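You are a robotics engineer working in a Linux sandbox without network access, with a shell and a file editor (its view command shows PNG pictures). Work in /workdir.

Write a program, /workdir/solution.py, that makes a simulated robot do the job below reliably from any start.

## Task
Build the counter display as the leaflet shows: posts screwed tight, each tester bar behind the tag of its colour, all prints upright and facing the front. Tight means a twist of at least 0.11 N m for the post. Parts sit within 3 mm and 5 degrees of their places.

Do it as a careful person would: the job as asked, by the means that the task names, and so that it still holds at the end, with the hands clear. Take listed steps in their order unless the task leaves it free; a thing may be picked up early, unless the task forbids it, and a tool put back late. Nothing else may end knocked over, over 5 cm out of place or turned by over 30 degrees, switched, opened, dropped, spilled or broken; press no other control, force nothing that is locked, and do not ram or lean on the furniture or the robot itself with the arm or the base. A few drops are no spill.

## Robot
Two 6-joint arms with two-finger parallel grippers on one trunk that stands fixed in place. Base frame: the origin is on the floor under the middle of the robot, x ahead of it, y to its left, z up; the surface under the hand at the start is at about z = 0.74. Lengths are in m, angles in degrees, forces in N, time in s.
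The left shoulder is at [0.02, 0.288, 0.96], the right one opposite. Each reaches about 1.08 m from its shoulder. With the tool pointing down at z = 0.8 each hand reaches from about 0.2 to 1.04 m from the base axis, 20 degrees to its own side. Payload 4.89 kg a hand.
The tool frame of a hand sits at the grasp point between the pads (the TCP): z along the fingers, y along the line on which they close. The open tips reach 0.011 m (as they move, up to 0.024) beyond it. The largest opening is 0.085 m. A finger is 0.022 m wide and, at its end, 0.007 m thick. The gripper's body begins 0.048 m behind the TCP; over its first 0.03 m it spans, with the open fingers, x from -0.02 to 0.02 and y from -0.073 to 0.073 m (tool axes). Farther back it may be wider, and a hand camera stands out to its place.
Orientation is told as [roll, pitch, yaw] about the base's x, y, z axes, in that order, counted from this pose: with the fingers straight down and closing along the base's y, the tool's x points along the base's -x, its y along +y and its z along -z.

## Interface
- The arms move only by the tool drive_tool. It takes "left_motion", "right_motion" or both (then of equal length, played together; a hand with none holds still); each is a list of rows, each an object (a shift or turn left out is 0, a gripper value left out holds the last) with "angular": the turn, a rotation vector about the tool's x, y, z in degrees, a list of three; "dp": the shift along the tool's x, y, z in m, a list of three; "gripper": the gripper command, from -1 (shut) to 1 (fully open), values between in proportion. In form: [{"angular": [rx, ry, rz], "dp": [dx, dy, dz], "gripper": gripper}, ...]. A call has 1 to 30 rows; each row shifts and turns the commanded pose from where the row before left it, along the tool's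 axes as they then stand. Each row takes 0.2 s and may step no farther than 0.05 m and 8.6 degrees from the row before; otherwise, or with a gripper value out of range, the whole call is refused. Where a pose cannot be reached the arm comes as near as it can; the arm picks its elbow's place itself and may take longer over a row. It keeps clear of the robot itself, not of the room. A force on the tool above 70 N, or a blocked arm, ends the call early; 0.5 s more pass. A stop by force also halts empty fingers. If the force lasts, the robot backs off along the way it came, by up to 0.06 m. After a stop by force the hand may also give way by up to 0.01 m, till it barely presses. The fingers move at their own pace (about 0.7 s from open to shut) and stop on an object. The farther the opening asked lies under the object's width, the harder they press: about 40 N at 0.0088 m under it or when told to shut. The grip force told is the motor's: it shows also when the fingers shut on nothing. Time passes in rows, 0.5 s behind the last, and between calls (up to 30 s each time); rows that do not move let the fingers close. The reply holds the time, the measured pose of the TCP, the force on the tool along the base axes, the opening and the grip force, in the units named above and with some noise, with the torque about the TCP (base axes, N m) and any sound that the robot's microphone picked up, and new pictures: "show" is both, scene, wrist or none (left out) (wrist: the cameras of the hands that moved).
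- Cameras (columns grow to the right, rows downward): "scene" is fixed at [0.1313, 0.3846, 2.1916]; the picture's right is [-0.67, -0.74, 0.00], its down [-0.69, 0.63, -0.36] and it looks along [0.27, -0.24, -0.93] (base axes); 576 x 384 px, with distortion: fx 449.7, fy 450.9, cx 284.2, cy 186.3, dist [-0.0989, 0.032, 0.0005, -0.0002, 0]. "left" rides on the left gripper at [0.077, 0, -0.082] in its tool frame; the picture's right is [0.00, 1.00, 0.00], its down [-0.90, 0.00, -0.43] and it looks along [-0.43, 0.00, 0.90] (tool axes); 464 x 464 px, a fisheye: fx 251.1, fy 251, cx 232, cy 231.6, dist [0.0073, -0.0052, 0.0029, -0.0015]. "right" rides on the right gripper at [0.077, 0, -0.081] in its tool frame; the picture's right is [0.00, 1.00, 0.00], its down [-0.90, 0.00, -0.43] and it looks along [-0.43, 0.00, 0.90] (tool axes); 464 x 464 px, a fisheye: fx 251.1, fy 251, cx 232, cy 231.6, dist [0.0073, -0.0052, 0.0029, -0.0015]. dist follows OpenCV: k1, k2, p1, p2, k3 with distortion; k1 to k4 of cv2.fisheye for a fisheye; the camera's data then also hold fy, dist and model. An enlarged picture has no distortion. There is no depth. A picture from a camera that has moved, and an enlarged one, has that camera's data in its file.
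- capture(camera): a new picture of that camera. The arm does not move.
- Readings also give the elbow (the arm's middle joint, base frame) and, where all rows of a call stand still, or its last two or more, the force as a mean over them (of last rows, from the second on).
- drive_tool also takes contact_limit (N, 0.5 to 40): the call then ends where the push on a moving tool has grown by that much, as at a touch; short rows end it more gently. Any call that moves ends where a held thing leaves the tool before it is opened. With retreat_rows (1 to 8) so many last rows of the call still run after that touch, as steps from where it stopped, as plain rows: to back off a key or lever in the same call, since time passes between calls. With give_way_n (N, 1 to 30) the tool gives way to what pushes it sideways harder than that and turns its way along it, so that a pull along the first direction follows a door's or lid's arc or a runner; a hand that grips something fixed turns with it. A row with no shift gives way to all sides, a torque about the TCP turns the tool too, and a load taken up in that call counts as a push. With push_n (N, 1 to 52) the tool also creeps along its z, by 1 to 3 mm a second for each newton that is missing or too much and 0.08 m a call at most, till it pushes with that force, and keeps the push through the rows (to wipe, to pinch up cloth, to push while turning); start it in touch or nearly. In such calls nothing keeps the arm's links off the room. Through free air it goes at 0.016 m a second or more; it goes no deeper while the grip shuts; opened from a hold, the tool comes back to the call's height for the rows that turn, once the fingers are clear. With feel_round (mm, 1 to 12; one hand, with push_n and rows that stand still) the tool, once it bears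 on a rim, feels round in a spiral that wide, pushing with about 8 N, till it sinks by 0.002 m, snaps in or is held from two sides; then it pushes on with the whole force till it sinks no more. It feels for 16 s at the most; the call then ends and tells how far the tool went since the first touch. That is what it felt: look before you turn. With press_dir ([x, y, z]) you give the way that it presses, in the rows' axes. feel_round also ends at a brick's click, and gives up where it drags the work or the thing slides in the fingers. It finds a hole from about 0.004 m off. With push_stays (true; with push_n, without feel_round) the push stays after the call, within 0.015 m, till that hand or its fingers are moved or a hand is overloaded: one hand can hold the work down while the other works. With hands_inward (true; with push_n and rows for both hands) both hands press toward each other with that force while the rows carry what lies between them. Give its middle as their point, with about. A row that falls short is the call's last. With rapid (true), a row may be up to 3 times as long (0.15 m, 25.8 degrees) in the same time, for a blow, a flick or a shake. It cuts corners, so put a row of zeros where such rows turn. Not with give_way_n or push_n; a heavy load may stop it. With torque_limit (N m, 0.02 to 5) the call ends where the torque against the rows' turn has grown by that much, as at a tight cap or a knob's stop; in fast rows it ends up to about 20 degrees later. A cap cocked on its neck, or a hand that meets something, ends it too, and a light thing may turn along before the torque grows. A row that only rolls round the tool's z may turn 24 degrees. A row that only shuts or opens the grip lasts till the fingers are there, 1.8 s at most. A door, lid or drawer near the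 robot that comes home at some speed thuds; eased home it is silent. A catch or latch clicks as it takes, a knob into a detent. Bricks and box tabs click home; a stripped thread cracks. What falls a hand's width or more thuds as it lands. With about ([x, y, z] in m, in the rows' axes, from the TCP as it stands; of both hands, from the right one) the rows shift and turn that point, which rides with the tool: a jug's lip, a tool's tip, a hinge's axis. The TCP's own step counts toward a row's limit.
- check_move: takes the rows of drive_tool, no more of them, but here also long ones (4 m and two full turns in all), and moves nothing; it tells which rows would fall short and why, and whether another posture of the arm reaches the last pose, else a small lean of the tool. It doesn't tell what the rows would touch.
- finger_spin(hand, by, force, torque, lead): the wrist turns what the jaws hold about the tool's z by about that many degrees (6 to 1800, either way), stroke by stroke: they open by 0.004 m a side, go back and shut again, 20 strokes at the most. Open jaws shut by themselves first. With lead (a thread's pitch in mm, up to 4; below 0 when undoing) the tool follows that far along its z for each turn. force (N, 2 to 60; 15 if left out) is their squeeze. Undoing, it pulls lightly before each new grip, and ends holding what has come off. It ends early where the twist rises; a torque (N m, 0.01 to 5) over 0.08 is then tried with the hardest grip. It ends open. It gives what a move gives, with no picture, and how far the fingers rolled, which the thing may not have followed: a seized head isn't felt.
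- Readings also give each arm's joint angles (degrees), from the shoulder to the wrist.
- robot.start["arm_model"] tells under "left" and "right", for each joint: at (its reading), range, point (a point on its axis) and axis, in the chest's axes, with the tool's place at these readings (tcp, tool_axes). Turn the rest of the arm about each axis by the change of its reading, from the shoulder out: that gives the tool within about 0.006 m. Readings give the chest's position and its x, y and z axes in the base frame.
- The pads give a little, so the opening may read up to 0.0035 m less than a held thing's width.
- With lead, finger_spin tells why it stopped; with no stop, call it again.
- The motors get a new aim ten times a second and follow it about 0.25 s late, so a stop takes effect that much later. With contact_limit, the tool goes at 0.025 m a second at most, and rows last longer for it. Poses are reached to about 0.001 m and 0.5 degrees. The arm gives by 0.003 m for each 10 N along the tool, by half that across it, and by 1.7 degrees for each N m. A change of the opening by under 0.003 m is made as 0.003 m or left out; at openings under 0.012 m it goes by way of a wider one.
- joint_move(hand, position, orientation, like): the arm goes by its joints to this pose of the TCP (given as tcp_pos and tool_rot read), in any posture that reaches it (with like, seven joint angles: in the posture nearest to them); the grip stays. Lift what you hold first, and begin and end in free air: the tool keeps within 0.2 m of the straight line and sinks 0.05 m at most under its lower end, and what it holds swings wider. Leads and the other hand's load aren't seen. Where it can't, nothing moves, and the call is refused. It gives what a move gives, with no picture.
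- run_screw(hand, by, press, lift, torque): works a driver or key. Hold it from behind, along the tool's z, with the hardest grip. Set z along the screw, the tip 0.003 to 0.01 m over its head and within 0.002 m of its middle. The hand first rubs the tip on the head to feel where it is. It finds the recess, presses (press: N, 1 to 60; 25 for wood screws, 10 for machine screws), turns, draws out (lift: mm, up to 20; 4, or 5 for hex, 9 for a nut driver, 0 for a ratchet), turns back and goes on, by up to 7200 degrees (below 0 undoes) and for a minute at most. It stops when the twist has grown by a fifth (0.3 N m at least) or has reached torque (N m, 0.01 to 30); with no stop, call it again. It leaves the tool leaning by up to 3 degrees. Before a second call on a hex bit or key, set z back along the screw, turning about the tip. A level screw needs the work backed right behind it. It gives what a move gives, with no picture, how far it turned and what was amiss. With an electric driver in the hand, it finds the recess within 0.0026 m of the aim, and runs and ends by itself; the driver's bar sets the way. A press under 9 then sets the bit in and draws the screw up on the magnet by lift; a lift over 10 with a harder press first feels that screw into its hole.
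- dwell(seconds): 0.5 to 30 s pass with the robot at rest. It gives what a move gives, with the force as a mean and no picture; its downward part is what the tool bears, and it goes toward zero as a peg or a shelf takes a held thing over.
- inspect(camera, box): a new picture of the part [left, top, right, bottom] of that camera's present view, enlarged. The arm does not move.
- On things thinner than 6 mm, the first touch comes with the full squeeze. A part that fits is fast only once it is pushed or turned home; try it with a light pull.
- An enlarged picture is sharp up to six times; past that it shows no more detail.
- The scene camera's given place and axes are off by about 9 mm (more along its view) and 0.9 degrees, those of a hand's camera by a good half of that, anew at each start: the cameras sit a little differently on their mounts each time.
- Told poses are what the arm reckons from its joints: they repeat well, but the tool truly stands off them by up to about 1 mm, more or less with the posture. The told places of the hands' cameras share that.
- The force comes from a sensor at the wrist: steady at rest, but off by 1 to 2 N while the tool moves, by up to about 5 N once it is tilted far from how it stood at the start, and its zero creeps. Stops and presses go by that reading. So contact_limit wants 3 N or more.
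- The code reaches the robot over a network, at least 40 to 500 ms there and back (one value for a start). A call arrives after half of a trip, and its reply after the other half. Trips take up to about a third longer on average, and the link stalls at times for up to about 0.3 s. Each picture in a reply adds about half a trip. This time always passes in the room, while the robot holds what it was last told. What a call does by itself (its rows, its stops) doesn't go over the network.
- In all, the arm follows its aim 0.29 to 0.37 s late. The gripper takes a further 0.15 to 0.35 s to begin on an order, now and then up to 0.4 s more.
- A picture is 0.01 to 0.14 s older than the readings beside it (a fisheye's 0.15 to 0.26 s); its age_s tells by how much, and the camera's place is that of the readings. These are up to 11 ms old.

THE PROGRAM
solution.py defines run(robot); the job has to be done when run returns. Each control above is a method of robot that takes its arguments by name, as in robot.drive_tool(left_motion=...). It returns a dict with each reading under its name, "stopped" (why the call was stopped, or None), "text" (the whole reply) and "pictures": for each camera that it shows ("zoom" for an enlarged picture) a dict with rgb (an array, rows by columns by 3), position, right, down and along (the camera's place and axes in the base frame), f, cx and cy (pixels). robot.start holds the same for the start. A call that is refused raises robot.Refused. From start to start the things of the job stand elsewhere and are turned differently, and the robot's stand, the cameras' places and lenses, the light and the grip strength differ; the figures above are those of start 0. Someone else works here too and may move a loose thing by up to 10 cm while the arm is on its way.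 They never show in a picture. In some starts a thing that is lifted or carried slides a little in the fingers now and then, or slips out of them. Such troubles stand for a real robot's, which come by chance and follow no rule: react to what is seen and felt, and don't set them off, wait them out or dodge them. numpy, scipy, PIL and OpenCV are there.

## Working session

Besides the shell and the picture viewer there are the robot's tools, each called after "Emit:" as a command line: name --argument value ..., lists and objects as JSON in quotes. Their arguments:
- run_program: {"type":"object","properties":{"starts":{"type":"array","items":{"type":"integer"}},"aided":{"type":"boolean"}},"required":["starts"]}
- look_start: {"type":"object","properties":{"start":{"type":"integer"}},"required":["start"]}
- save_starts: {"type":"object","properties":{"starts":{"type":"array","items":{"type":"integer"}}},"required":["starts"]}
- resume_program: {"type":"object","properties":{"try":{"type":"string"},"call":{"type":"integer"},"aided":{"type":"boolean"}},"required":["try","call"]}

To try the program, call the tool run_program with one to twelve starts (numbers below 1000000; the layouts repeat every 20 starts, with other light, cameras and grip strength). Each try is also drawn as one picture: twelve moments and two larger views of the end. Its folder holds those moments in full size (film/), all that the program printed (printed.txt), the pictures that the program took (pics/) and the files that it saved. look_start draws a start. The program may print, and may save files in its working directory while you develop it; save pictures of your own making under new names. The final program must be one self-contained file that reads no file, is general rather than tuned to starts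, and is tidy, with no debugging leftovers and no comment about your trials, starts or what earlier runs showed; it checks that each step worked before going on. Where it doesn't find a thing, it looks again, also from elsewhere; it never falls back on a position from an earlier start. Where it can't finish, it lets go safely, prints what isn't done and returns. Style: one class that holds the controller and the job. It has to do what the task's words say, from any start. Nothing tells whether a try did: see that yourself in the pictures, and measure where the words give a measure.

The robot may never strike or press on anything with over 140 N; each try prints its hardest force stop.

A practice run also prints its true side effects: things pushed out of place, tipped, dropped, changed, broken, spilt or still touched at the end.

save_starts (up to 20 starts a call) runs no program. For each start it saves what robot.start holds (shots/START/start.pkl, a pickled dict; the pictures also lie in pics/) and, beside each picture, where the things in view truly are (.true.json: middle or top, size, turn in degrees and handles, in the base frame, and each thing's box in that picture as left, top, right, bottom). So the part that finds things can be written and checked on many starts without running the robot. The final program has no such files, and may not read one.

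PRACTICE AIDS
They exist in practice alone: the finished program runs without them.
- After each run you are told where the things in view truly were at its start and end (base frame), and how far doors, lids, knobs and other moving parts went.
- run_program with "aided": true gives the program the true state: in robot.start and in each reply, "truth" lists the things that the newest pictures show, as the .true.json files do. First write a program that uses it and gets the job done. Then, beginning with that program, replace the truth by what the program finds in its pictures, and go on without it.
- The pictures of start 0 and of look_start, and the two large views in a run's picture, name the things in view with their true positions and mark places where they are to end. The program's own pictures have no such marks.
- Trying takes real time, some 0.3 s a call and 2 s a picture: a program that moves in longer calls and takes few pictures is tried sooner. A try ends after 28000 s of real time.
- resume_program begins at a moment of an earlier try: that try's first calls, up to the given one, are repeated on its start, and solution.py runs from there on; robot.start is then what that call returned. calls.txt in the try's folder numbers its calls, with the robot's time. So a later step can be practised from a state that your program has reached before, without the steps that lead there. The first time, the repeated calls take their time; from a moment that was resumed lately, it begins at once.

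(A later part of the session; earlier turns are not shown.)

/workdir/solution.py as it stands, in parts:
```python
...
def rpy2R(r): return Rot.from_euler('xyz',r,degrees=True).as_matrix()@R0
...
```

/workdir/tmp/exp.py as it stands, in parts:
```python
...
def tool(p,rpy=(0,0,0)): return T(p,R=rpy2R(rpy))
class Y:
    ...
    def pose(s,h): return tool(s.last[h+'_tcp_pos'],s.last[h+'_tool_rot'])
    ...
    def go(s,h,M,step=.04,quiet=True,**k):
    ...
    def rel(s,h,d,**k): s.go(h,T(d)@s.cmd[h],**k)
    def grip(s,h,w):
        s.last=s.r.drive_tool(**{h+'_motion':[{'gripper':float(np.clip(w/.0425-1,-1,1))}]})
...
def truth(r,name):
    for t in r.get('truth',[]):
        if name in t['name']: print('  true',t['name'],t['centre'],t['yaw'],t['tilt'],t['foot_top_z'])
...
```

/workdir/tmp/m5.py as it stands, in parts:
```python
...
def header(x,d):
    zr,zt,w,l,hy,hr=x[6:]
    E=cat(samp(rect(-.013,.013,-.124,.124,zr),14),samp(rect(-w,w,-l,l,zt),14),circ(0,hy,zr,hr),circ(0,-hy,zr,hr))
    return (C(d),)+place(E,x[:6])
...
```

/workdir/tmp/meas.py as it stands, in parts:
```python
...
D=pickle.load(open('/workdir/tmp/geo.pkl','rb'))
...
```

Emit:
resume_program --try "012_start0" --call 145 --aided true

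```text
start 0: the program ran to its end; ended at 584 s after 77 calls; force stops 0; side effects: none; picture: runs/014_start0/film.png
truly, at the start (base frame, m): stepped cheek middle [0.558, 0.281, 0.801], turned -91.0 degrees; stepped cheek middle [0.557, 0.234, 0.801], turned -91.0 degrees; display shelf middle [0.512, 0.472, 0.757], turned -176.0 degrees; tester soap bar middle [0.501, -0.224, 0.78], turned -89.0 degrees; scent tag middle [0.614, -0.324, 0.763], turned -89.0 degrees; tester soap bar middle [0.613, -0.223, 0.78], turned -89.0 degrees; scent tag middle [0.502, -0.325, 0.763], turned -89.0 degrees; display shelf middle [0.56, 0.355, 0.757], turned -1.0 degrees; tester soap bar middle [0.557, -0.224, 0.78], turned -89.0 degrees; scent tag middle [0.446, -0.326, 0.763], turned -89.0 degrees; tester soap bar middle [0.445, -0.225, 0.78], turned -89.0 degrees; scent tag middle [0.558, -0.325, 0.763], turned -89.0 degrees; header sign middle [0.787, -0.341, 0.785], turned -102.0 degrees; post middle [0.462, -0.393, 0.851], turned 91.0 degrees; post middle [0.542, -0.392, 0.851], turned 91.0 degrees; display base middle [0.593, 0.03, 0.756], turned -90.0 degrees
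truly, at the end (base frame, m): stepped cheek middle [0.573, 0.166, 0.797], turned -90.0 degrees; stepped cheek middle [0.571, -0.106, 0.797], turned -90.0 degrees; display shelf middle [0.609, 0.031, 0.843], turned -90.0 degrees; tester soap bar middle [0.547, 0.093, 0.81], turned -91.0 degrees; scent tag middle [0.516, 0.095, 0.794], turned -90.0 degrees; tester soap bar middle [0.547, -0.033, 0.81], turned -91.0 degrees; scent tag middle [0.516, -0.033, 0.794], turned -90.0 degrees; display shelf middle [0.536, 0.031, 0.783], turned -90.0 degrees; tester soap bar middle [0.557, -0.224, 0.78], turned -89.0 degrees; scent tag middle [0.589, 0.095, 0.854], turned -90.0 degrees; tester soap bar middle [0.445, -0.225, 0.78], turned -89.0 degrees; scent tag middle [0.588, -0.033, 0.854], turned -90.0 degrees; header sign middle [0.787, -0.341, 0.785], turned -102.0 degrees; post middle [0.676, 0.14, 0.861], turned 96.0 degrees; post middle [0.675, -0.08, 0.861], turned -36.0 degrees; display base middle [0.594, 0.03, 0.756], turned -90.0 degrees

 feel [ -0.23   1.41 -10.7 ] 6.100000000000023 stopped in row 3 (right hand): it sank and bears again, or is held from two sides; the commanded pose is now the measured one topped in row 3 (right hand): it sank and bears again, or is held from two sides; the commanded pose is now the measured one [-0.5, 0.3, 1.4]
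tag char hover [-0.88  1.58  4.1 ]
 touch [ -0.98   1.08 -10.6 ] stopped in row 10 (right hand): the force on the tool changed by as much as was asked; the commanded pose now lies on the row's line, as far along as the tool got
tag oat hover [ 0.57 -1.94  4.8 ]
 touch [ 0.47 -1.94  0.1 ] stopped in row 4 (right hand): the force on the tool changed by as much as was asked; the commanded pose now lies on the row's line, as far along as the tool got
 feel [ 2.17 -1.54 -0.2 ] 17.399999999999977 None 1.0]] [-5.9, -0.1, 8.7]
  true scent tag [0.516, 0.095, 0.794] -90.0 0 [0.781, 0.808]
  true scent tag [0.516, -0.033, 0.794] -90.0 0 [0.781, 0.808]
  true scent tag [0.589, 0.095, 0.854] -90.0 0 [0.841, 0.868]
  true scent tag [0.588, -0.033, 0.86] -90.0 15 [0.841, 0.879]
bar mint hover [ 0.51 -1.04  1.  ]
 touch [ 0.31 -1.14 -2.1 ] stopped in row 4 (right hand): the force on the tool changed by as much as was asked; the commanded pose now lies on the row's line, as far along as the tool got
 feel [ -2.59  -1.24 -12.  ] 5.099999999999909 stopped in row 3 (right hand): it sank and bears again, or is held from two sides; the commanded pose is now the measured one topped in row 3 (right hand): it sank and bears again, or is held from two sides; the commanded pose is now the measured one [-0.5, 1.2, 1.5]
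bar rose hover [0.76 0.61 3.6 ]
 touch [ 0.86  0.41 -3.2 ] stopped in row 7 (right hand): the force on the tool changed by as much as was asked; the commanded pose now lies on the row's line, as far along as the tool got
 feel [  0.86   1.01 -11.8 ] 6.399999999999977 stopped in row 3 (right hand): it sank and bears again, or is held from two sides; the commanded pose is now the measured one topped in row 3 (right hand): it sank and bears again, or is held from two sides; the commanded pose is now the measured one [-0.6, 1.2, 0.9]
  true tester soap bar [0.547, 0.093, 0.81] -91.0 90 [0.78, 0.841]
  true tester soap bar [0.547, -0.033, 0.81] -91.0 90 [0.78, 0.841]
  true tester soap bar [0.557, -0.224, 0.78] -89.0 90 [0.75, 0.811]
  true tester soap bar [0.445, -0.225, 0.78] -89.0 90 [0.75, 0.811]
  true display base [0.594, 0.03, 0.756] -90.0 0 [0.74, 0.772]
```

```bash
cd /workdir && cut -c1-330 runs/014_start0/printed.txt
```

```text
tag mint hover [ 0.43 -0.24  3.4 ]
 touch [ 0.83 -0.14  0.1 ] stopped in row 4 (right hand): the force on the tool changed by as much as was asked; the commanded pose now lies on the row's line, as far along as the tool got
 feel [ -1.27  -0.74 -11.  ] 4.600000000000023 stopped in row 3 (right hand): it sank and bears again, or is held from two sides; the commanded pose is now the measured one topped in row 3 (right hand): it sank and bears again, or is held from two sides; the commanded pose is now the measured one [-1.0, 0.2, 1.8]
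tag rose hover [ 1.97 -0.29  3.9 ]
 touch [2.07 0.51 0.2 ] stopped in row 4 (right hand): the force on the tool changed by as much as was asked; the commanded pose now lies on the row's line, as far along as the tool got
 feel [ -0.23   1.41 -10.7 ] 6.100000000000023 stopped in row 3 (right hand): it sank and bears again, or is held from two sides; the commanded pose is now the measured one topped in row 3 (right hand): it sank and bears again, or is held from two sides; the commanded pose is now the measured one [-0.5, 0.3, 1.4]
tag char hover [-0.88  1.58  4.1 ]
 touch [ -0.98   1.08 -10.6 ] stopped in row 10 (right hand): the force on the tool changed by as much as was asked; the commanded pose now lies on the row's line, as far along as the tool got
tag oat hover [ 0.57 -1.94  4.8 ]
 touch [ 0.47 -1.94  0.1 ] stopped in row 4 (right hand): the force on the tool changed by as much as was asked; the commanded pose now lies on the row's line, as far along as the tool got
 feel [ 2.17 -1.54 -0.2 ] 17.399999999999977 None 1.0]] [-5.9, -0.1, 8.7]
  true scent tag [0.516, 0.095, 0.794] -90.0 0 [0.781, 0.808]
  true scent tag [0.516, -0.033, 0.794] -90.0 0 [0.781, 0.808]
  true scent tag [0.589, 0.095, 0.854] -90.0 0 [0.841, 0.868]
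  true scent tag [0.588, -0.033, 0.86] -90.0 15 [0.841, 0.879]
bar mint hover [ 0.51 -1.04  1.  ]
 touch [ 0.31 -1.14 -2.1 ] stopped in row 4 (right hand): the force on the tool changed by as much as was asked; the commanded pose now lies on the row's line, as far along as the tool got
 feel [ -2.59  -1.24 -12.  ] 5.099999999999909 stopped in row 3 (right hand): it sank and bears again, or is held from two sides; the commanded pose is now the measured one topped in row 3 (right hand): it sank and bears again, or is held from two sides; the commanded pose is now the measured one [-0.5, 1.2, 1.5]
bar rose hover [0.76 0.61 3.6 ]
 touch [ 0.86  0.41 -3.2 ] stopped in row 7 (right hand): the force on the tool changed by as much as was asked; the commanded pose now lies on the row's line, as far along as the tool got
 feel [  0.86   1.01 -11.8 ] 6.399999999999977 stopped in row 3 (right hand): it sank and bears again, or is held from two sides; the commanded pose is now the measured one topped in row 3 (right hand): it sank and bears again, or is held from two sides; the commanded pose is now the measured one [-0.6, 1.2, 0.9]
  true tester soap bar [0.547, 0.093, 0.81] -91.0 90 [0.78, 0.841]
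  true tester soap bar [0.547, -0.033, 0.81] -91.0 90 [0.78, 0.841]
  true tester soap bar [0.557, -0.224, 0.78] -89.0 90 [0.75, 0.811]
  true tester soap bar [0.445, -0.225, 0.78] -89.0 90 [0.75, 0.811]
  true display base [0.594, 0.03, 0.756] -90.0 0 [0.74, 0.772]
```

```bash
cd /workdir && cat tmp/lib.py tmp/exp.py > solution.py; cat >> solution.py <<'E'
def run(robot):
    y=Y(robot); h='left'
    b=[t for t in robot.start['truth'] if 'bar' in t['name']]
    by=min(b,key=lambda t:t['centre'][0])['centre'][1]+.255
    y.grip(h,0)
    y.go(h,tool([.55,by+.3,1.05])); y.go(h,tool([.55,by+.5,1.05],(60,0,0)))
    y.rel(h,[0,.16,0],step=.004,contact_limit=4,quiet=False)
    P=y.pose(h); print('wall',(P@[0,.007,.024,1])[1],'rel',(P@[0,.007,.024,1])[1]-by)
    y.rel(h,[0,-.05,0])
E
cat > tmp/lay.py <<'E'
from m7 import *
for i in range(20):
    T=truth(i); g=lambda n:[t for t in T if t['name']==n]
    b=np.array(g('tester soap bar')[0]['centre'])+[.15,.255,0]
    s=' '.join('(%.3f %.3f y%d t%d)'%(t['centre'][0]-b[0],t['centre'][1]-b[1],t['yaw'],t['tilt']) for t in g('display shelf'))
    h=g('header sign')[0]
    print(i,b[:2].round(3).tolist(),s,'H (%.3f %.3f y%d t%d)'%(h['centre'][0]-b[0],h['centre'][1]-b[1],h['yaw'],h['tilt']))
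E
python3 tmp/lay.py
```

```text
0 [0.595, 0.03] (-0.083 0.442 y-176 t0) (-0.035 0.325 y-1 t0) H (0.192 -0.371 y-102 t0)
1 [0.543, 0.13] (-0.055 0.456 y6 t0) (-0.045 0.369 y6 t0) H (0.167 -0.278 y-134 t3)
2 [0.693, -0.018] (-0.088 0.427 y-13 t0) (-0.038 0.318 y2 t0) H (0.147 -0.283 y-44 t4)
3 [0.593, -0.02] (-0.046 0.440 y5 t0) (-0.039 0.352 y5 t0) H (0.145 -0.346 y-107 t7)
4 [0.593, -0.02] (-0.167 0.218 y-93 t0) (-0.003 0.407 y-1 t0) H (0.175 -0.342 y-168 t3)
5 [0.743, -0.02] (-0.058 0.443 y3 t0) (-0.053 0.355 y3 t0) H (0.198 -0.281 y-93 t0)
6 [0.596, 0.088] (-0.048 0.417 y7 t0) (-0.037 0.330 y7 t0) H (0.177 -0.264 y-155 t3)
7 [0.593, -0.02] (-0.030 0.429 y2 t0) (-0.027 0.341 y2 t0) H (0.206 -0.344 y-105 t0)
8 [0.693, 0.08] (-0.038 0.312 y-2 t0) (-0.035 0.400 y-2 t0) H (0.203 -0.338 y95 t97)
9 [0.593, -0.019] (-0.061 0.329 y-2 t0) (-0.029 0.445 y0 t0) H (0.230 -0.227 y97 t0)
10 [0.593, 0.03] (-0.065 0.334 y1 t0) (-0.037 0.447 y19 t0) H (0.205 -0.166 y-85 t0)
11 [0.642, 0.029] (-0.028 0.344 y-1 t0) (-0.027 0.432 y-1 t0) H (0.125 -0.353 y59 t0)
12 [0.743, -0.02] (-0.033 0.449 y-3 t0) (-0.024 0.328 y1 t0) H (0.166 -0.220 y-77 t0)
13 [0.693, -0.02] (-0.090 0.450 y-176 t0) (-0.045 0.361 y-7 t0) H (0.174 -0.349 y18 t3)
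14 [0.643, 0.13] (-0.035 0.321 y0 t0) (-0.004 0.440 y10 t0) H (0.149 -0.319 y-55 t5)
15 [0.593, -0.02] (-0.034 0.310 y-11 t0) (-0.021 0.444 y0 t0) H (0.141 -0.352 y117 t6)
16 [0.643, 0.08] (-0.052 0.480 y8 t6) (-0.043 0.328 y179 t0) H (0.095 -0.315 y-90 t0)
17 [0.693, 0.13] (-0.054 0.331 y-5 t0) (-0.046 0.419 y-5 t0) H (0.192 -0.298 y-155 t3)
18 [0.642, 0.083] (-0.050 0.438 y2 t0) (-0.047 0.350 y2 t0) H (0.188 -0.241 y-9 t2)
19 [0.643, 0.03] (-0.025 0.440 y1 t0) (-0.023 0.352 y1 t0) H (0.173 -0.260 y177 t3)
```

Emit:
run_program --starts '[0,3]' --aided true

```text
start 0: the program ran to its end; ended at 13 s after 5 calls; force stops 0; side effects: none; picture: runs/015_start0/film.png
truly, at the start (base frame, m): stepped cheek middle [0.558, 0.281, 0.801], turned -91.0 degrees; stepped cheek middle [0.557, 0.234, 0.801], turned -91.0 degrees; display shelf middle [0.512, 0.472, 0.757], turned -176.0 degrees; tester soap bar middle [0.501, -0.224, 0.78], turned -89.0 degrees; scent tag middle [0.614, -0.324, 0.763], turned -89.0 degrees; tester soap bar middle [0.613, -0.223, 0.78], turned -89.0 degrees; scent tag middle [0.502, -0.325, 0.763], turned -89.0 degrees; display shelf middle [0.56, 0.355, 0.757], turned -1.0 degrees; tester soap bar middle [0.557, -0.224, 0.78], turned -89.0 degrees; scent tag middle [0.446, -0.326, 0.763], turned -89.0 degrees; tester soap bar middle [0.445, -0.225, 0.78], turned -89.0 degrees; scent tag middle [0.558, -0.325, 0.763], turned -89.0 degrees; header sign middle [0.787, -0.341, 0.785], turned -102.0 degrees; post middle [0.462, -0.393, 0.851], turned 91.0 degrees; post middle [0.542, -0.392, 0.851], turned 91.0 degrees; display base middle [0.593, 0.03, 0.756], turned -90.0 degrees
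truly, at the end (base frame, m): stepped cheek middle [0.558, 0.281, 0.801], turned -91.0 degrees; stepped cheek middle [0.557, 0.234, 0.801], turned -91.0 degrees; display shelf middle [0.512, 0.472, 0.757], turned -176.0 degrees; tester soap bar middle [0.501, -0.224, 0.78], turned -89.0 degrees; scent tag middle [0.614, -0.324, 0.763], turned -89.0 degrees; tester soap bar middle [0.613, -0.223, 0.78], turned -89.0 degrees; scent tag middle [0.502, -0.325, 0.763], turned -89.0 degrees; display shelf middle [0.56, 0.355, 0.757], turned -1.0 degrees; tester soap bar middle [0.557, -0.224, 0.78], turned -89.0 degrees; scent tag middle [0.446, -0.326, 0.763], turned -89.0 degrees; tester soap bar middle [0.445, -0.225, 0.78], turned -89.0 degrees; scent tag middle [0.558, -0.325, 0.763], turned -89.0 degrees; header sign middle [0.787, -0.341, 0.785], turned -102.0 degrees; post middle [0.462, -0.393, 0.851], turned 91.0 degrees; post middle [0.542, -0.392, 0.851], turned 91.0 degrees; goods board middle [0.561, -0.284, 0.751], turned -89.0 degrees
go [ 550.   626.9 1050.7] [60.1, 0.0, 0.0] F [2.3, 1.7, 4.3] T [-0.76, 0.17, 0.27] w 0.0 32.4 stopped in row 27 (left hand): the force on the to
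wall 0.6511949361527314 rel 0.6211949361527314

start 3: the program ran to its end; ended at 14 s after 5 calls; force stops 0; side effects: none; picture: runs/015_start3/film.png
truly, at the start (base frame, m): stepped cheek middle [0.56, 0.258, 0.801], turned -85.0 degrees; stepped cheek middle [0.564, 0.212, 0.801], turned -85.0 degrees; display shelf middle [0.547, 0.42, 0.757], turned 5.0 degrees; tester soap bar middle [0.499, -0.275, 0.78], turned -90.0 degrees; scent tag middle [0.611, -0.376, 0.763], turned -90.0 degrees; tester soap bar middle [0.611, -0.275, 0.78], turned -90.0 degrees; scent tag middle [0.499, -0.376, 0.763], turned -90.0 degrees; display shelf middle [0.554, 0.332, 0.757], turned 5.0 degrees; tester soap bar middle [0.555, -0.275, 0.78], turned -90.0 degrees; scent tag middle [0.443, -0.376, 0.763], turned -90.0 degrees; tester soap bar middle [0.443, -0.275, 0.78], turned -90.0 degrees; scent tag middle [0.555, -0.376, 0.763], turned -90.0 degrees; header sign middle [0.738, -0.366, 0.791], turned -107.0 degrees; post middle [0.458, -0.443, 0.851], turned 90.0 degrees; post middle [0.538, -0.443, 0.851], turned 90.0 degrees; display base middle [0.593, -0.02, 0.756], turned -90.0 degrees
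truly, at the end (base frame, m): stepped cheek middle [0.56, 0.258, 0.801], turned -85.0 degrees; stepped cheek middle [0.564, 0.212, 0.801], turned -85.0 degrees; display shelf middle [0.547, 0.42, 0.757], turned 5.0 degrees; tester soap bar middle [0.499, -0.275, 0.78], turned -90.0 degrees; scent tag middle [0.611, -0.376, 0.763], turned -90.0 degrees; tester soap bar middle [0.611, -0.275, 0.78], turned -90.0 degrees; scent tag middle [0.499, -0.376, 0.763], turned -90.0 degrees; display shelf middle [0.554, 0.332, 0.757], turned 5.0 degrees; tester soap bar middle [0.555, -0.275, 0.78], turned -90.0 degrees; scent tag middle [0.443, -0.376, 0.763], turned -90.0 degrees; tester soap bar middle [0.443, -0.275, 0.78], turned -90.0 degrees; scent tag middle [0.555, -0.376, 0.763], turned -90.0 degrees; header sign middle [0.738, -0.366, 0.791], turned -107.0 degrees; post middle [0.458, -0.443, 0.851], turned 90.0 degrees; post middle [0.538, -0.443, 0.851], turned 90.0 degrees; teal t-shirt middle [0.722, -0.648, 0.775], its own corners (two of the hem, then the upper outer ends) [[0.747, -0.708, 0.741], [0.7, -0.658, 0.741], [0.733, -0.543, 0.741], [0.761, -0.624, 0.741]], the middle of its top edge [0.743, -0.633, 0.817], 17% lying open
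go [ 549.3  577.4 1050.8] [59.9, 0.0, 0.1] F [2.0, -1.1, 1.2] T [-0.08, 0.07, 0.21] w 0.0 21.3 stopped in row 27 (left hand): the force on the to
wall 0.6016741722820635 rel 0.6216741722820636
```

```bash
mkdir -p /workdir/src && cd /workdir && cat > src/a_head.py <<'E'
"""Builds the counter display: cheeks, posts, shelves, tags, tester bars and header.

Parts are found by fitting their shapes to the hand cameras' pictures. A pose is a 4 x 4
matrix in the robot's base frame. A part's own frame has its origin under its middle, x to
the back of the finished display, y to the left and z up. Shapes are given in millimetres.
"""
import itertools
from types import SimpleNamespace as Record

import cv2
import numpy as np
from scipy.spatial.transform import Rotation

MM = 0.001
DEG = np.pi / 180
X, Y, Z = np.eye(3)
SIDE = {"left": 1, "right": -1}
OTHER = {"left": "right", "right": "left"}
DOWN = np.diag([-1.0, 1.0, -1.0, 1.0])
LENS = np.array([0.077, 0.0, -0.082])

# blocks: x, y and z range, rounding, colour.  rods: x, y, z range, radius, colour.
# pockets: x and y range, z.  holes: x, y, z, radius.  marks: x, y and z range, colour.
SHAPES = {
    "base": dict(
        blocks=[(-104, 104, -155, 155, 0, 18, 0, "teal")],
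        rods=[(82, y, 18, 31, 4, None) for y in (110, -110)],
        pockets=[(-88.5, 44.5, y - 5.5, y + 5.5, 18) for y in (136, -136)]),
    "cheek": dict(
        blocks=[(4, 66, -5, 5, 0, 88, 0.6, "wood"), (-66, 4, -5, 5, 0, 28, 0.6, "wood")],
        rods=[(36, 0, 88, 101, 3.5, None), (-36, 0, 28, 41, 3.5, None)]),
    "post": dict(rods=[(0, 0, 0, 190, 11, "wood"), (0, 0, 190, 205, 3.5, None)]),
    "shelf": dict(
        blocks=[(-28, 28, -146, 146, 0, 18, 0, "white")],
        pockets=[(-0.4, 22.2, y - 59.4, y + 59.4, 18) for y in (64, -64)]
        + [(-23.5, -16.7, y - 23.5, y + 23.5, 18) for y in (64, -64)],
        holes=[(0, y, 18, 3.9) for y in (136, -136)],
        marks=[(-29, -27, -146, 146, 0, 18, None)]),
    "tag": dict(blocks=[(-3, 3, -23, 23, 0, 27, 0.6, "own")]),
    "bar": dict(
        blocks=[(-10.5, 10.5, -51, 51, 0, 61, 8, "own"), (-1, 1, -57, 57, 3, 58, 0, None)],
        marks=[(-11, 11, -58, 58, 0, 46, None)]),
    "header": dict(
        blocks=[(-13, 13, -124, 124, 0, 12, 0, "teal"), (-3, 3, -95, 95, 12, 91, 0, "teal")],
        holes=[(0, y, 12, 4.7) for y in (110, -110)],
        marks=[(-2.9, 4, -96, 96, 13, 92, "white")]),
}


def frame(shift=(0, 0, 0), turn=(0, 0, 0)):
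    """The pose, or stack of poses, with this position and rotation vector."""
    shift, turn = np.broadcast_arrays(np.asarray(shift, float), np.asarray(turn, float))
    pose = np.tile(np.eye(4), shift.shape[:-1] + (1, 1))
    rotation = Rotation.from_rotvec(turn.reshape(-1, 3).copy()).as_matrix()
    pose[..., :3, :3] = rotation.reshape(shift.shape + (3,))
    pose[..., :3, 3] = shift
    return pose


def from_axes(x, y, z, origin=(0, 0, 0)):
    pose = np.eye(4)
    pose[:3] = np.column_stack([x, y, z, origin])
    return pose


def inverse(pose):
    return np.linalg.inv(pose)


def carry(pose, points):
    """Points (..., n, 3) moved by poses (..., 4, 4)."""
    return points @ np.swapaxes(pose[..., :3, :3], -1, -2) + pose[..., None, :3, 3]


def unit(vectors):
    return vectors / (np.linalg.norm(vectors, axis=-1, keepdims=True) + 1e-12)


def difference(start, end):
    """The shift and the turn, in base axes, that lead from one pose to another."""
    turn = Rotation.from_matrix(end[:3, :3] @ start[:3, :3].T).as_rotvec()
    return end[:3, 3] - start[:3, 3], turn


def between(start, end, shares):
    """Poses at these shares of the straight way from one pose to another."""
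    shift, turn = difference(start, end)
    shares = np.asarray(shares, float)[..., None]
    poses = frame(turn=shares * turn) @ start
    poses[..., :3, 3] = start[:3, 3] + shares * shift
    return poses


def boxes_of(ranges, scale=MM):
    """Boxes (pose of the middle, half sizes) for rows of x, y and z ranges."""
    ranges = np.array(ranges, float).reshape(-1, 3, 2) * scale
    return frame(ranges.mean(2)), np.abs(ranges[..., 1] - ranges[..., 0]) / 2


def joined(groups):
    return tuple(np.concatenate(column) for column in zip(*groups))


def box_gaps(poses, half, others, other_half):
    """Least gap between each of the boxes (..., n) and any of the other boxes (m)."""
    flat = poses.reshape(-1, 4, 4)
    half = np.broadcast_to(half, poses.shape[:-2] + (3,)).reshape(-1, 3)
    back = inverse(others)
    middles = carry(back, flat[:, :3, 3])
    rough = np.linalg.norm(np.maximum(np.abs(middles) - other_half[:, None], 0), axis=2)
    j, i = np.nonzero(rough - np.linalg.norm(half, axis=1) < 0.03)
    own = np.swapaxes(back[j, :3, :3] @ flat[i, :3, :3], 1, 2)
    crossed = np.cross(np.eye(3)[:, None], own[:, None]).reshape(-1, 9, 3) + 1e-7 * Z
    axes = np.concatenate([np.broadcast_to(np.eye(3), own.shape), own, unit(crossed)], 1)
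    apart = (np.abs(axes @ middles[j, i][..., None]) - np.abs(axes) @ other_half[j][..., None]
             - np.abs(axes @ np.swapaxes(own, 1, 2)) @ half[i][..., None])
    gaps = np.full(len(flat), 0.03)
    np.minimum.at(gaps, i, apart[..., 0].max(1, initial=-1))
    return gaps.reshape(poses.shape[:-2])


def ray_box(origins, rays, pose, half):
    """How far the rays run till they meet the box; infinite where they miss it."""
    start = (origins - pose[:3, 3]) @ pose[:3, :3]
    rays = rays @ pose[:3, :3] + 1e-12
    low, high = (-half - start) / rays, (half - start) / rays
    enter, leave = np.minimum(low, high).max(-1), np.maximum(low, high).min(-1)
    return np.where((enter < leave) & (leave > 0), enter, np.inf)


def fingertip(width):
    """How far the fingertips reach beyond the TCP at this opening."""
    return np.sqrt(0.0575 ** 2 - (width / 2 - 0.0055) ** 2) - 0.033


def gripper_boxes(width):
    """The gripper in its tool frame; the last box is its camera."""
    pad, tip = width / 2 / MM, fingertip(width) / MM
    knuckle, wide = pad + 31, 62 + 0.28 * pad
    finger = [(11, pad, pad + 7.5, tip - 6, tip), (11, pad, pad + 14.5, tip - 43, tip - 6),
              (14, pad + 2, knuckle, tip - 53, tip - 43),
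              (15, pad + 2, (knuckle + wide) / 2, tip - 72, tip - 53),
              (19, 10, wide, -78 - 0.4 * pad, tip - 72)]
    return boxes_of([(-x, x, s * a, s * b, c, d) for x, a, b, c, d in finger for s in (1, -1)]
                    + [(-20, 20, -38, 38, -100, -48), (-36, 36, -36, 36, -200, -95),
                       (-58, -30, -18, 18, -125, -84), (66, 100, -20, 20, -118, -80)])


def make_shape(blocks=(), rods=(), pockets=(), holes=(), marks=()):
    """Samples of a shape's edges and coloured faces, and the boxes that it fills."""
    edges, skin = [], []
    ranges = [b[:6] for b in blocks] + [(x - r, x + r, y - r, y + r, a, b) for x, y, a, b, r, _ in rods]
    limits = np.array(ranges, float).reshape(-1, 3, 2)
    pitch = max(np.ptp(limits) / 30, 2.5)

    def spaced(start, end, least=3):
        count = max(least, int(np.linalg.norm(end - start) / pitch))
        return start + (np.arange(count)[:, None] + 1) / (count + 1) * (end - start)

    def buried(point, own):
        inside = ((point > limits[..., 0]) & (point < limits[..., 1])).all(1)
        return np.delete(inside, own).any()

    def line(start, end, first, second, radius=0, own=-1):
        for point in spaced(start, end):
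            rim = point + radius * unit(first + second)
            if own < 0 or not any(buried(rim + s * (first - second), own) for s in (1, -1)):
                edges.append((point, unit(end - start), first, second, radius, own))

    def around(count):
        return [np.cos(a) * X + np.sin(a) * Y for a in np.arange(count) * 2 * np.pi / count]

    def paint(point, normal, colour, own):
        for mark in marks:
            if (mark[0:6:2] <= point).all() and (point <= mark[1:6:2]).all():
                colour = mark[6]
        if colour and not buried(point + normal, own):
            skin.append((point, normal, colour))

    for own, (*_, radius, colour) in enumerate(blocks):
        middle, half = limits[own].mean(1), np.ptp(limits[own], axis=1) / 2
        for (a, b, c), s in itertools.product([(X, Y, Z), (Y, Z, X), (Z, X, Y)], (1, -1)):
            for t in (1, -1) if colour else ():
                corner, run = middle + (s * a + t * b) * (half - radius), c * (half - radius)
                line(corner - run, corner + run, s * a, t * b, radius, own)
            inner = np.maximum(half - radius, half / 2)
            for u, v in itertools.product(spaced(-b * inner, b * inner, 1), spaced(-c * inner, c * inner, 1)):
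                paint(middle + s * a * half + u + v, s * a, colour, own)
    for own, (x, y, low, high, radius, colour) in enumerate(rods, len(blocks)):
        foot, head = np.array([x, y, low], float), np.array([x, y, high], float)
        for out in around(4):
            line(foot, head, out, np.cross(Z, out), radius, own)
        for out in around(20 if colour else 0):
            edges += [(end + radius * out, np.cross(Z, out), up, out, 0, own) for end, up in ((foot, -Z), (head, Z))]
            for point in spaced(foot, head)[::3]:
                paint(point + radius * out, out, colour, own)
    for x0, x1, y0, y1, z in pockets:
        corners = np.array([(x0, y0, z), (x1, y0, z), (x1, y1, z), (x0, y1, z)], float)
        for start, end in zip(corners, np.roll(corners, -1, 0)):
            line(start, end, Z, np.cross(Z, unit(end - start)))
    for x, y, z, radius in holes:
        edges += [((x, y, z) + radius * out, np.cross(Z, out), Z, -out, 0, -1) for out in around(8)]

    order = np.random.default_rng(0).permutation
    point, along, first, second, radius, owner = map(np.array, zip(*[edges[i] for i in order(len(edges))]))
    spot, facing, colour = map(np.array, zip(*[skin[i] for i in order(len(skin))[:120]]))
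    corners = np.array(list(itertools.chain(*[itertools.product(*limit) for limit in limits]))) * MM
    return Record(point=point * MM, along=along, first=first, second=second, radius=radius * MM, owner=owner,
                  spot=spot * MM, facing=facing, colour=colour, boxes=boxes_of(ranges), corners=corners,
                  middle=(corners.min(0) + corners.max(0)) / 2, size=np.linalg.norm(np.ptp(corners, axis=0)))


def project(view, points, camera=None):
    """Pixels of points, and the points' distances from the camera."""
    camera = view.camera if camera is None else camera
    local = (points - camera[:3, 3]) @ camera[:3, :3]
    across = np.hypot(local[..., 0], local[..., 1]) + 1e-9
    if view.lens is None:
        scale = 1 / np.maximum(local[..., 2], 1e-3)
    else:
        angle = np.arctan2(across, local[..., 2])
        scale = angle * np.polyval(view.lens, angle * angle) / across
    return local[..., :2] * scale[..., None] * view.focal + view.centre, np.hypot(across, local[..., 2])


def outline(shape, poses, eye, count=None):
    """Where the shape's edges lie as seen from the eye, which show, and which are its silhouette."""
    point, first, second, radius = (a[:count] for a in (shape.point, shape.first, shape.second, shape.radius))
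    eyes = np.einsum("...ji,...j->...i", poses[..., :3, :3], eye - poses[..., :3, 3])
    a = eyes @ first.T - (point * first).sum(1) - radius / 2
    b = eyes @ second.T - (point * second).sum(1) - radius / 2
    rim = (a > 0) != (b > 0)
    out = unit(np.where(rim, np.abs(b), 1)[..., None] * first + np.where(rim, np.abs(a), 1)[..., None] * second)
    back = np.swapaxes(poses[..., :3, :3], -1, -2)
    shows = rim | ((a > 0) & (radius < 1.5 * MM))
    return carry(poses, point + radius[:, None] * out), shape.along[:count] @ back, out @ back, shows, rim
E
python3 - <<'E'
exec(open('/workdir/src/a_head.py').read())
for k,v in SHAPES.items():
    s=make_shape(**v); print(k,len(s.point),len(s.spot),set(s.colour),s.middle,round(s.size,3))
print(fingertip(0),fingertip(.085),fingertip(.03))
print(box_gaps(frame([[0,0,.05],[0,0,.03]],[0,0.3,0]),np.array([.01,.01,.01]),*boxes_of([(-50,50,-50,50,0,20)])))
E
```

```text
base 296 120 {np.str_('teal')} [0.     0.     0.0155] 0.375
cheek 185 120 {np.str_('wood')} [0.     0.     0.0505] 0.167
post 156 120 {np.str_('wood')} [0.     0.     0.1025] 0.207
shelf 256 120 {np.str_('white')} [0.    0.    0.009] 0.298
tag 120 120 {np.str_('own')} [0.     0.     0.0135] 0.054
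bar 136 88 {np.str_('own')} [0.     0.     0.0305] 0.131
header 242 120 {np.str_('teal'), np.str_('white')} [0.     0.     0.0455] 0.265
0.02423635208501674 0.011014202253363622 0.0237097875150313
[ 0.01749143 -0.00250854]
```

```bash
cd /workdir && cat > src/b_motion.py <<'E'


class DisplayBuilder:
    """Looks, plans and drives both arms to build the display. A failed step raises RuntimeError."""

    def __init__(self, robot):
        self.robot = robot
        self.state = robot.start
        self.random = np.random.default_rng(0)
        self.shapes = {kind: make_shape(**spec) for kind, spec in SHAPES.items()}
        self.aim = {hand: self.tool(hand) for hand in SIDE}
        self.mount = {hand: np.eye(4) for hand in SIDE}
        self.held = {hand: None for hand in SIDE}
        self.table = 0.74
        self.base = self.thing("base")
        self.things = [self.base]
        self.room = [boxes_of([(-1, 0.22, -1, 1, 0, 2)], 1)]
        self.wall = 0.6
        self.wood, self.first_view = {}, {}
        for hand in SIDE:
            self.first_view[hand] = self.view_of(hand, robot.start["pictures"][hand])

    def thing(self, kind, colour=None):
        return Record(kind=kind, colour=colour, name=f"{colour} {kind}" if colour else kind,
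                      shape=self.shapes[kind], pose=None, hold=None, grasp=None, seat=None, placed=False)

    # ------------------------------------------------------------------ driving

    def tool(self, hand):
        turn = Rotation.from_euler("xyz", self.state[hand + "_tool_rot"], degrees=True).as_rotvec()
        return frame(self.state[hand + "_tcp_pos"], turn) @ DOWN

    def width(self, hand):
        return self.state[hand + "_grip_width"]

    def drive(self, hand, *poses, step=0.04, **limits):
        """Moves the tool straight through these poses; tells whether it got there."""
        stations = [self.aim[hand]]
        for pose in poses:
            shift, turn = map(np.linalg.norm, difference(stations[-1], pose))
            count = int(max(shift / step, turn / (7 * DEG))) + 1
            stations.extend(between(stations[-1], pose, np.arange(1, count + 1) / count))
        steps = inverse(np.array(stations[:-1])) @ np.array(stations[1:])
        turns = Rotation.from_matrix(steps[:, :3, :3]).as_rotvec(degrees=True)
        rows = [{"dp": s[:3, 3].tolist(), "angular": t.tolist()} for s, t in zip(steps, turns)]
        for first in range(0, len(rows), 30):
            self.state = self.robot.drive_tool(**{hand + "_motion": rows[first:first + 30]}, **limits)
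            if self.state["stopped"]:
                break
        shift, turn = map(np.linalg.norm, difference(self.tool(hand), poses[-1]))
        arrived = not self.state["stopped"] and shift < 0.005 and turn < 2 * DEG
        if not arrived and not (limits and "changed by as much" in (self.state["stopped"] or "")): self.log("  !stop", hand, self.state["stopped"], round(shift, 4), round(turn / DEG, 1))  #DEV
        self.aim[hand] = between(poses[-1], self.tool(hand), 0.3 if arrived else 1)
        self.check_hold(hand)
        return arrived

    def grip(self, hand, width):
        command = float(np.clip(width / 0.0425 - 1, -1, 1))
        self.state = self.robot.drive_tool(**{hand + "_motion": [{"gripper": command}]})

    def check_hold(self, hand):
        """Keeps track of the part in this hand, and raises if it has left the fingers."""
        part = self.held[hand]
        if part:
            if self.width(hand) < part.grasp.width - 0.004 or self.state[hand + "_finger_force"] < 5:
                self.held[hand] = None
                part.pose = self.tool(hand) @ part.hold
                raise RuntimeError(f"the {part.name} has left the fingers")
            part.pose = self.tool(hand) @ part.hold

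    # ------------------------------------------------------------------ planning

    def arm(self, hand, tools):
        """For tool poses: which the arm reaches, its last joint's angle, and its three wrist housings."""
        side, along = SIDE[hand], tools[:, :3, 2]
        hub = np.array([0.06, side * 0.42, 0.96])
        wrist = tools[:, :3, 3] - 0.242 * along
        offset = wrist - hub
        span = np.hypot(offset[:, 0], offset[:, 1])
        heading = np.arctan2(offset[:, 1], offset[:, 0]) + side * np.arcsin(0.1333 / np.maximum(span, 0.14))
        lateral = np.stack([-np.sin(heading), np.cos(heading), 0 * heading], 1)
        link = np.cross(along, lateral)
        middle = wrist - 0.1 * unit(link)
        outer = middle + side * 0.1333 * lateral
        roll = np.arctan2((link * tools[:, :3, 1]).sum(1), -(link * tools[:, :3, 0]).sum(1))
        reach = np.linalg.norm(outer - hub, axis=1)
        good = ((reach > 0.25) & (reach < 0.805) & (span > 0.25) & (np.abs(roll) < 165 * DEG)
                & (np.linalg.norm(link, axis=1) > 0.45) & (unit(link)[:, 2] > -0.6) & (along[:, 2] < 0.1)
                & (outer[:, 1] + 0.062 < self.wall))
        return good, roll, np.stack([wrist, middle, outer], 1)

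    def placed_boxes(self, things):
        return [(t.pose @ t.shape.boxes[0], t.shape.boxes[1]) for t in things if t.pose is not None]

    def obstacles(self, *ignored):
        """Boxes of the room and of all things that are neither in a hand nor named here."""
        skipped = [id(t) for t in (*ignored, *self.held.values())]
        table = boxes_of([(0, 2, -2, 2, 0, self.table)], 1)
        return joined([table] + self.room + self.placed_boxes([t for t in self.things if id(t) not in skipped]))

    def clearance(self, hand, tools, width, obstacles, load=None):
        """Least gap of the hand, its wrist and its load to the obstacles; -1 where out of reach."""
        good, _, housings = self.arm(hand, tools)
        poses, half = joined([gripper_boxes(width)] + ([load] if load else []))
        gaps = np.full(len(tools), -1.0)
        gaps[good] = np.minimum(box_gaps(tools[good, None] @ poses, half, *obstacles).min(1),
                                box_gaps(frame(housings[good]), np.full(3, 0.045), *obstacles).min(1))
        return gaps

    def route(self, hand, start, goal, width, obstacles, load=None):
        """Waypoints that rise, cross well clear of the obstacles and come down on the goal, or None."""
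        def clear(a, b, margin):
            shift, turn = map(np.linalg.norm, difference(a, b))
            poses = between(a, b, np.linspace(0, 1, int(shift / 0.02 + turn / (8 * DEG)) + 2))
            return (np.abs(np.diff(self.arm(hand, poses)[1])).max() < 1
                    and self.clearance(hand, poses, width, obstacles, load).min() > margin)

        def raised(pose):
            poses = frame(np.arange(0, max(0.01, 1.2 - pose[2, 3]), 0.03)[:, None] * Z) @ pose
            gaps = self.clearance(hand, poses, width, obstacles, load)
            free = np.logical_and.accumulate(gaps[1:] > min(gaps[0], 0) - MM)
            return poses[np.append(True, free) & (gaps > 0.008)]

        ways = []
        for a, b in itertools.product(raised(start), raised(goal)):
            top = max(a[2, 3], b[2, 3])
            middle = between(a, b, 0.5)
            ways.append([a, b])
            for nearer, level in itertools.product((0, 0.1, 0.2), (False, True)) if top - min(a[2, 3], b[2, 3]) < 0.2 else ():
                via = (DOWN if level else middle).copy()
                via[:3, 3] = middle[0, 3] - nearer, middle[1, 3], max(top, 1.05)
                ways.append([a, via, b])

        def length(way):
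            legs = [difference(a, b) for a, b in zip([start] + way, way + [goal])]
            return sum(max(np.linalg.norm(shift), 0.3 * np.linalg.norm(turn)) for shift, turn in legs)

        for way in sorted(ways, key=length):
            if all(clear(a, b, 0.008) for a, b in zip(way, way[1:])):
                return way + [goal]
        return None

    def load(self, part, hold):
        return hold @ part.shape.boxes[0], part.shape.boxes[1]

    def travel(self, hand, goal):
        """Takes the hand, with what it holds, to this pose round all known obstacles."""
        part, other = self.held[hand], self.tool(OTHER[hand])
        poses, half = gripper_boxes(self.width(OTHER[hand]))
        groups = [self.obstacles(), (other @ poses, half),
                  (frame(self.arm(OTHER[hand], other[None])[2][0]), np.full((3, 3), 0.07))]
        if self.held[OTHER[hand]] and not part:
            groups += self.placed_boxes([self.held[OTHER[hand]]])
        way = self.route(hand, self.tool(hand), goal, self.width(hand), joined(groups),
                         part and self.load(part, part.hold))
        if way is None:
            raise RuntimeError(f"no free way for the {hand} hand")
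        if not self.drive(hand, *way):
            raise RuntimeError(f"the {hand} hand was stopped on its way")

    def park(self, hand):
        spot = frame([0.38, 0.36 if hand == "left" else -0.45, 1.1]) @ DOWN
        if np.linalg.norm(difference(self.tool(hand), spot)[0]) > 0.02:
            self.travel(hand, spot)
E
cat > src/c_vision.py <<'E'

    # ------------------------------------------------------------------ seeing

    def view_of(self, hand, picture):
        """A picture with its camera, its colours and the distances to its edges by direction."""
        rgb = picture["rgb"].astype(np.float32)
        view = Record(hand=hand, tool=self.tool(hand), width=self.width(hand), rgb=cv2.GaussianBlur(rgb, (0, 0), 0.7),
                      told=from_axes(*(picture[key] for key in ("right", "down", "along", "position"))),
                      focal=np.array([picture["f"], picture.get("fy", picture["f"])]),
                      centre=np.array([picture["cx"], picture["cy"]]), limit=np.array(rgb.shape[1::-1]) - 1,
                      lens=[*picture["dist"][3::-1], 1] if picture.get("model") == "fisheye" else None)
        view.raw = picture  #DEV
        view.camera = self.camera(view, self.mount[hand])
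        across = (np.stack(np.meshgrid(*[np.arange(1.5, n, 4) for n in view.limit]), -1) - view.centre) / view.focal
        radius = np.linalg.norm(across, axis=2, keepdims=True)
        view.rays = unit(np.dstack([across, radius / np.tan(radius) if view.lens else np.ones_like(radius)]))

        tone = np.log(view.rgb + 25)
        slopes = np.stack([cv2.Sobel(tone, cv2.CV_32F, *order) / 8 for order in ((1, 0), (0, 1))])
        channel = (slopes ** 2).sum(0).argmax(2)
        dx, dy = np.take_along_axis(slopes, channel[None, ..., None], 3)[..., 0]
        view.faint = max(0.012, 2.2 * np.median(np.hypot(dx, dy)))
        edges = cv2.Canny(*(np.int16(d / view.faint * 100) for d in (dx, dy)), 100, 160, L2gradient=True) > 0
        direction = np.arctan2(dy, dx)
        view.edge_distance = np.stack([
            cv2.distanceTransform(np.uint8(~edges | (np.abs(np.sin(direction - k * np.pi / 8)) > 0.35)), cv2.DIST_L2, 3)
            for k in range(8)])

        red, green, blue = np.log(cv2.GaussianBlur(rgb, (0, 0), 1.2) + 4).transpose(2, 0, 1)
        hues = np.dstack([red - green, blue - green, green])
        if hand not in self.wood:
            below = hues[1::4, 1::4][(view.rays @ view.camera[:3, :3].T)[..., 2] < -0.7]
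            warmth = below[:, 0] - below[:, 1]
            low, high = np.percentile(warmth, [75, 93])
            self.wood[hand] = np.median(below[(warmth > low) & (warmth < high)], axis=0)
        view.hues, view.likeness = hues - self.wood[hand], {}
        return view

    def camera(self, view, mount):
        return view.tool @ mount @ inverse(view.tool) @ view.told

    def photograph(self, hand, points=None):
        """A picture from where the hand is, enlarged on these points if they are given."""
        if points is not None:
            first = self.first_view[hand]
            pixels = project(first, points, self.tool(hand) @ inverse(first.tool) @ self.camera(first, self.mount[hand]))[0]
            low, high = np.clip([pixels.min(0) - 12, pixels.max(0) + 12], 0, first.limit)
            side = max((high - low).max(), 90)
            if side < 330:
                corner = np.clip((low + high - side) / 2, 0, first.limit - side)
                box = [int(v) for v in (*corner, *(corner + side))]
                return self.view_of(hand, self.robot.inspect(camera=hand, box=box)["pictures"]["zoom"])
        self.state = self.robot.capture(camera=hand)
        return self.view_of(hand, self.state["pictures"][hand])

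    def viewpoints(self, hand, points, distance, count):
        """Pictures of these points from several directions within the hand's reach."""
        self.park(OTHER[hand])
        target = (points.min(0) + points.max(0)) / 2
        leans = [(0, 0, 0)] + [lean * DEG * np.array([np.cos(a), np.sin(a), 0])
                               for lean in (15, 28, 40) for a in np.arange(8) * np.pi / 4]
        poses = (frame(turn=leans)[:, None] @ frame(turn=np.arange(12)[:, None] * 30 * DEG * Z) @ DOWN).reshape(-1, 4, 4)
        poses[:, :3, 3] = target - poses[:, :3, :3] @ (LENS + distance * unit(Z - 0.06 * X))
        poses = poses[self.clearance(hand, poses, self.width(hand), self.obstacles()) > 0.025]

        def turns(pose):
            return Rotation.from_matrix(poses[:, :3, :3] @ pose[:3, :3].T).magnitude()

        views = []
        while len(views) < count and len(poses):
            cost = (2 * np.linalg.norm(poses[:, :3, 3] - self.tool(hand)[:3, 3], axis=1)
                    + 0.4 * turns(self.tool(hand)) + (3 if views else 8) * (1 + poses[:, 2, 2]))
            if views:
                cost -= np.min([(0.2 + 0.3 * count) * np.minimum(turns(view.tool), 1.3)
                                + 4 * np.minimum(np.linalg.norm(poses[:, :3, 2] - view.tool[:3, 2], axis=1), 0.45)
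                                for view in views], axis=0)
            pose, poses = poses[cost.argmin()], np.delete(poses, cost.argmin(), 0)
            self.travel(hand, pose)
            views.append(self.photograph(hand, points))
        return views
E
cat > src/z_dev.py <<'E'
#DEV{
    def log(self, *args):
        print("%5.0f" % self.state["clock"], *args)

    def truth(self, kind):
        names = dict(base="display base", cheek="stepped cheek", post="post", shelf="display shelf", tag="scent tag", bar="tester soap bar", header="header sign")
        return [t for t in self.state.get("truth", []) if t["name"] == names[kind]]

    def keep(self, name, views, **more):
        import pickle
        data = [dict(hand=v.hand, picture=v.raw, tool=v.tool, width=v.width) for v in views]
        with open("keep.pkl", "ab") as f:
            pickle.dump(dict(name=name, clock=self.state["clock"], views=data, mount=dict(self.mount), wood=dict(self.wood), table=self.table,
                             things=[dict(kind=t.kind, colour=t.colour, pose=t.pose, hold=t.hold, placed=t.placed) for t in self.things],
                             truth=self.state.get("truth"), **more), f)
#DEV}
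E
cat > src/collect.py <<'E'

    def build(self):
        bars = self.truth("bar")
        b = np.array(min(bars, key=lambda t: t["centre"][0])["centre"]) + [0.15, 0.255, 0]
        self.base.pose = frame([b[0], b[1], 0.74])
        self.wall = b[1] + 0.62
        self.room.append((self.base.pose @ boxes_of([(165, 600, 80, 620, 0, 280), (-200, 300, -600, 600, 0, 110), (-160, -30, -460, -390, 0, 220)])[0], boxes_of([(165, 600, 80, 620, 0, 280), (-200, 300, -600, 600, 0, 110), (-160, -30, -460, -390, 0, 220)])[1]))
        self.keep("start", self.first_view.values())
        def area(*r): return carry(self.base.pose, np.array(list(itertools.product(*np.reshape(r, (3, 2))))) * MM)
        for hand in SIDE:
            self.keep("base", self.viewpoints(hand, carry(self.base.pose, self.base.shape.corners), 0.35, 4))
            if hand == "left":
                self.keep("left", self.viewpoints(hand, area(-190, 130, 170, 500, 0, 0), 0.36, 2))
            else:
                self.keep("goods", self.viewpoints(hand, area(-170, 40, -460, -190, 0, 120), 0.33, 2))
                self.keep("header", self.viewpoints(hand, area(40, 320, -480, -100, 0, 0), 0.38, 2))
E
cat > src/y_tail.py <<'E'


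def run(robot):
    DisplayBuilder(robot).build()
E
cat src/a_head.py src/b_motion.py src/c_vision.py src/collect.py src/z_dev.py src/y_tail.py > solution.py
cat > tmp/t1.py <<'E'
import pickle,numpy as np,time
from types import SimpleNamespace as NS
import solution as S
from m7 import *
for i in range(0,20,3):
    st=pickle.load(open(f'shots/{i}/start.pkl','rb')); t=time.time()
    b=S.DisplayBuilder(NS(start=st)); print(i,b.wood,[round(v.faint,4) for v in b.first_view.values()],round(time.time()-t,2))
for d in D[::3]:
    T=np.eye(4);T[:3,:3]=rpy2R(d['rot']);T[:3,3]=d['tcp']
    g,r,h=b.arm(d['hand'],T[None]); print(g,np.degrees(r),d['q'])
E
python3 tmp/t1.py
```

```text
0 {'left': array([ 0.12, -0.29,  4.71], dtype=float32), 'right': array([ 0.13, -0.29,  4.87], dtype=float32)} [np.float32(0.0518), np.float32(0.0408)] 0.31
3 {'left': array([ 0.09, -0.21,  4.81], dtype=float32), 'right': array([ 0.05, -0.18,  4.89], dtype=float32)} [np.float32(0.0448), np.float32(0.038)] 0.25
6 {'left': array([ 0.17, -0.3 ,  4.89], dtype=float32), 'right': array([ 0.14, -0.26,  5.03], dtype=float32)} [np.float32(0.0329), np.float32(0.035)] 0.17
9 {'left': array([ 0.15, -0.32,  4.85], dtype=float32), 'right': array([ 0.14, -0.26,  5.01], dtype=float32)} [np.float32(0.0534), np.float32(0.043)] 0.17
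12 {'left': array([ 0.14, -0.23,  3.63], dtype=float32), 'right': array([ 0.09, -0.22,  4.26], dtype=float32)} [np.float32(0.0519), np.float32(0.077)] 0.17
15 {'left': array([ 0.11, -0.31,  4.69], dtype=float32), 'right': array([ 0.09, -0.26,  5.07], dtype=float32)} [np.float32(0.0565), np.float32(0.049)] 0.17
18 {'left': array([ 0.12, -0.25,  4.9 ], dtype=float32), 'right': array([ 0.09, -0.21,  4.9 ], dtype=float32)} [np.float32(0.0474), np.float32(0.0655)] 0.18
[ True] [-23.95] [23.9, 25.2, 0.0, 79.6, 104.9, 90.0, 23.9]
[ True] [-30.2] [32.5, 13.9, 0.0, 111.8, 147.3, 103.2, 30.1]
[ True] [-2.71] [2.9, 14.0, 0.0, 106.1, 120.0, 89.9, 2.7]
[ True] [-86.22] [6.4, 10.2, 0.0, 110.9, 121.5, 99.9, 86.1]
[ True] [-77.95] [-1.7, 4.9, 0.0, 111.6, 118.5, 99.7, 77.9]
[ True] [107.97] [27.8, 27.4, 0.0, 76.5, 103.9, 90.1, 107.9]
[ True] [-75.87] [3.9, 1.3, 0.0, 106.7, 108.0, 90.0, -76.0]
[ True] [-97.89] [-27.8, -12.7, 0.0, 116.0, 100.5, 70.4, -98.0]
[ True] [-72.4] [-2.7, 34.9, 0.0, 65.1, 99.8, 89.9, -72.4]
```

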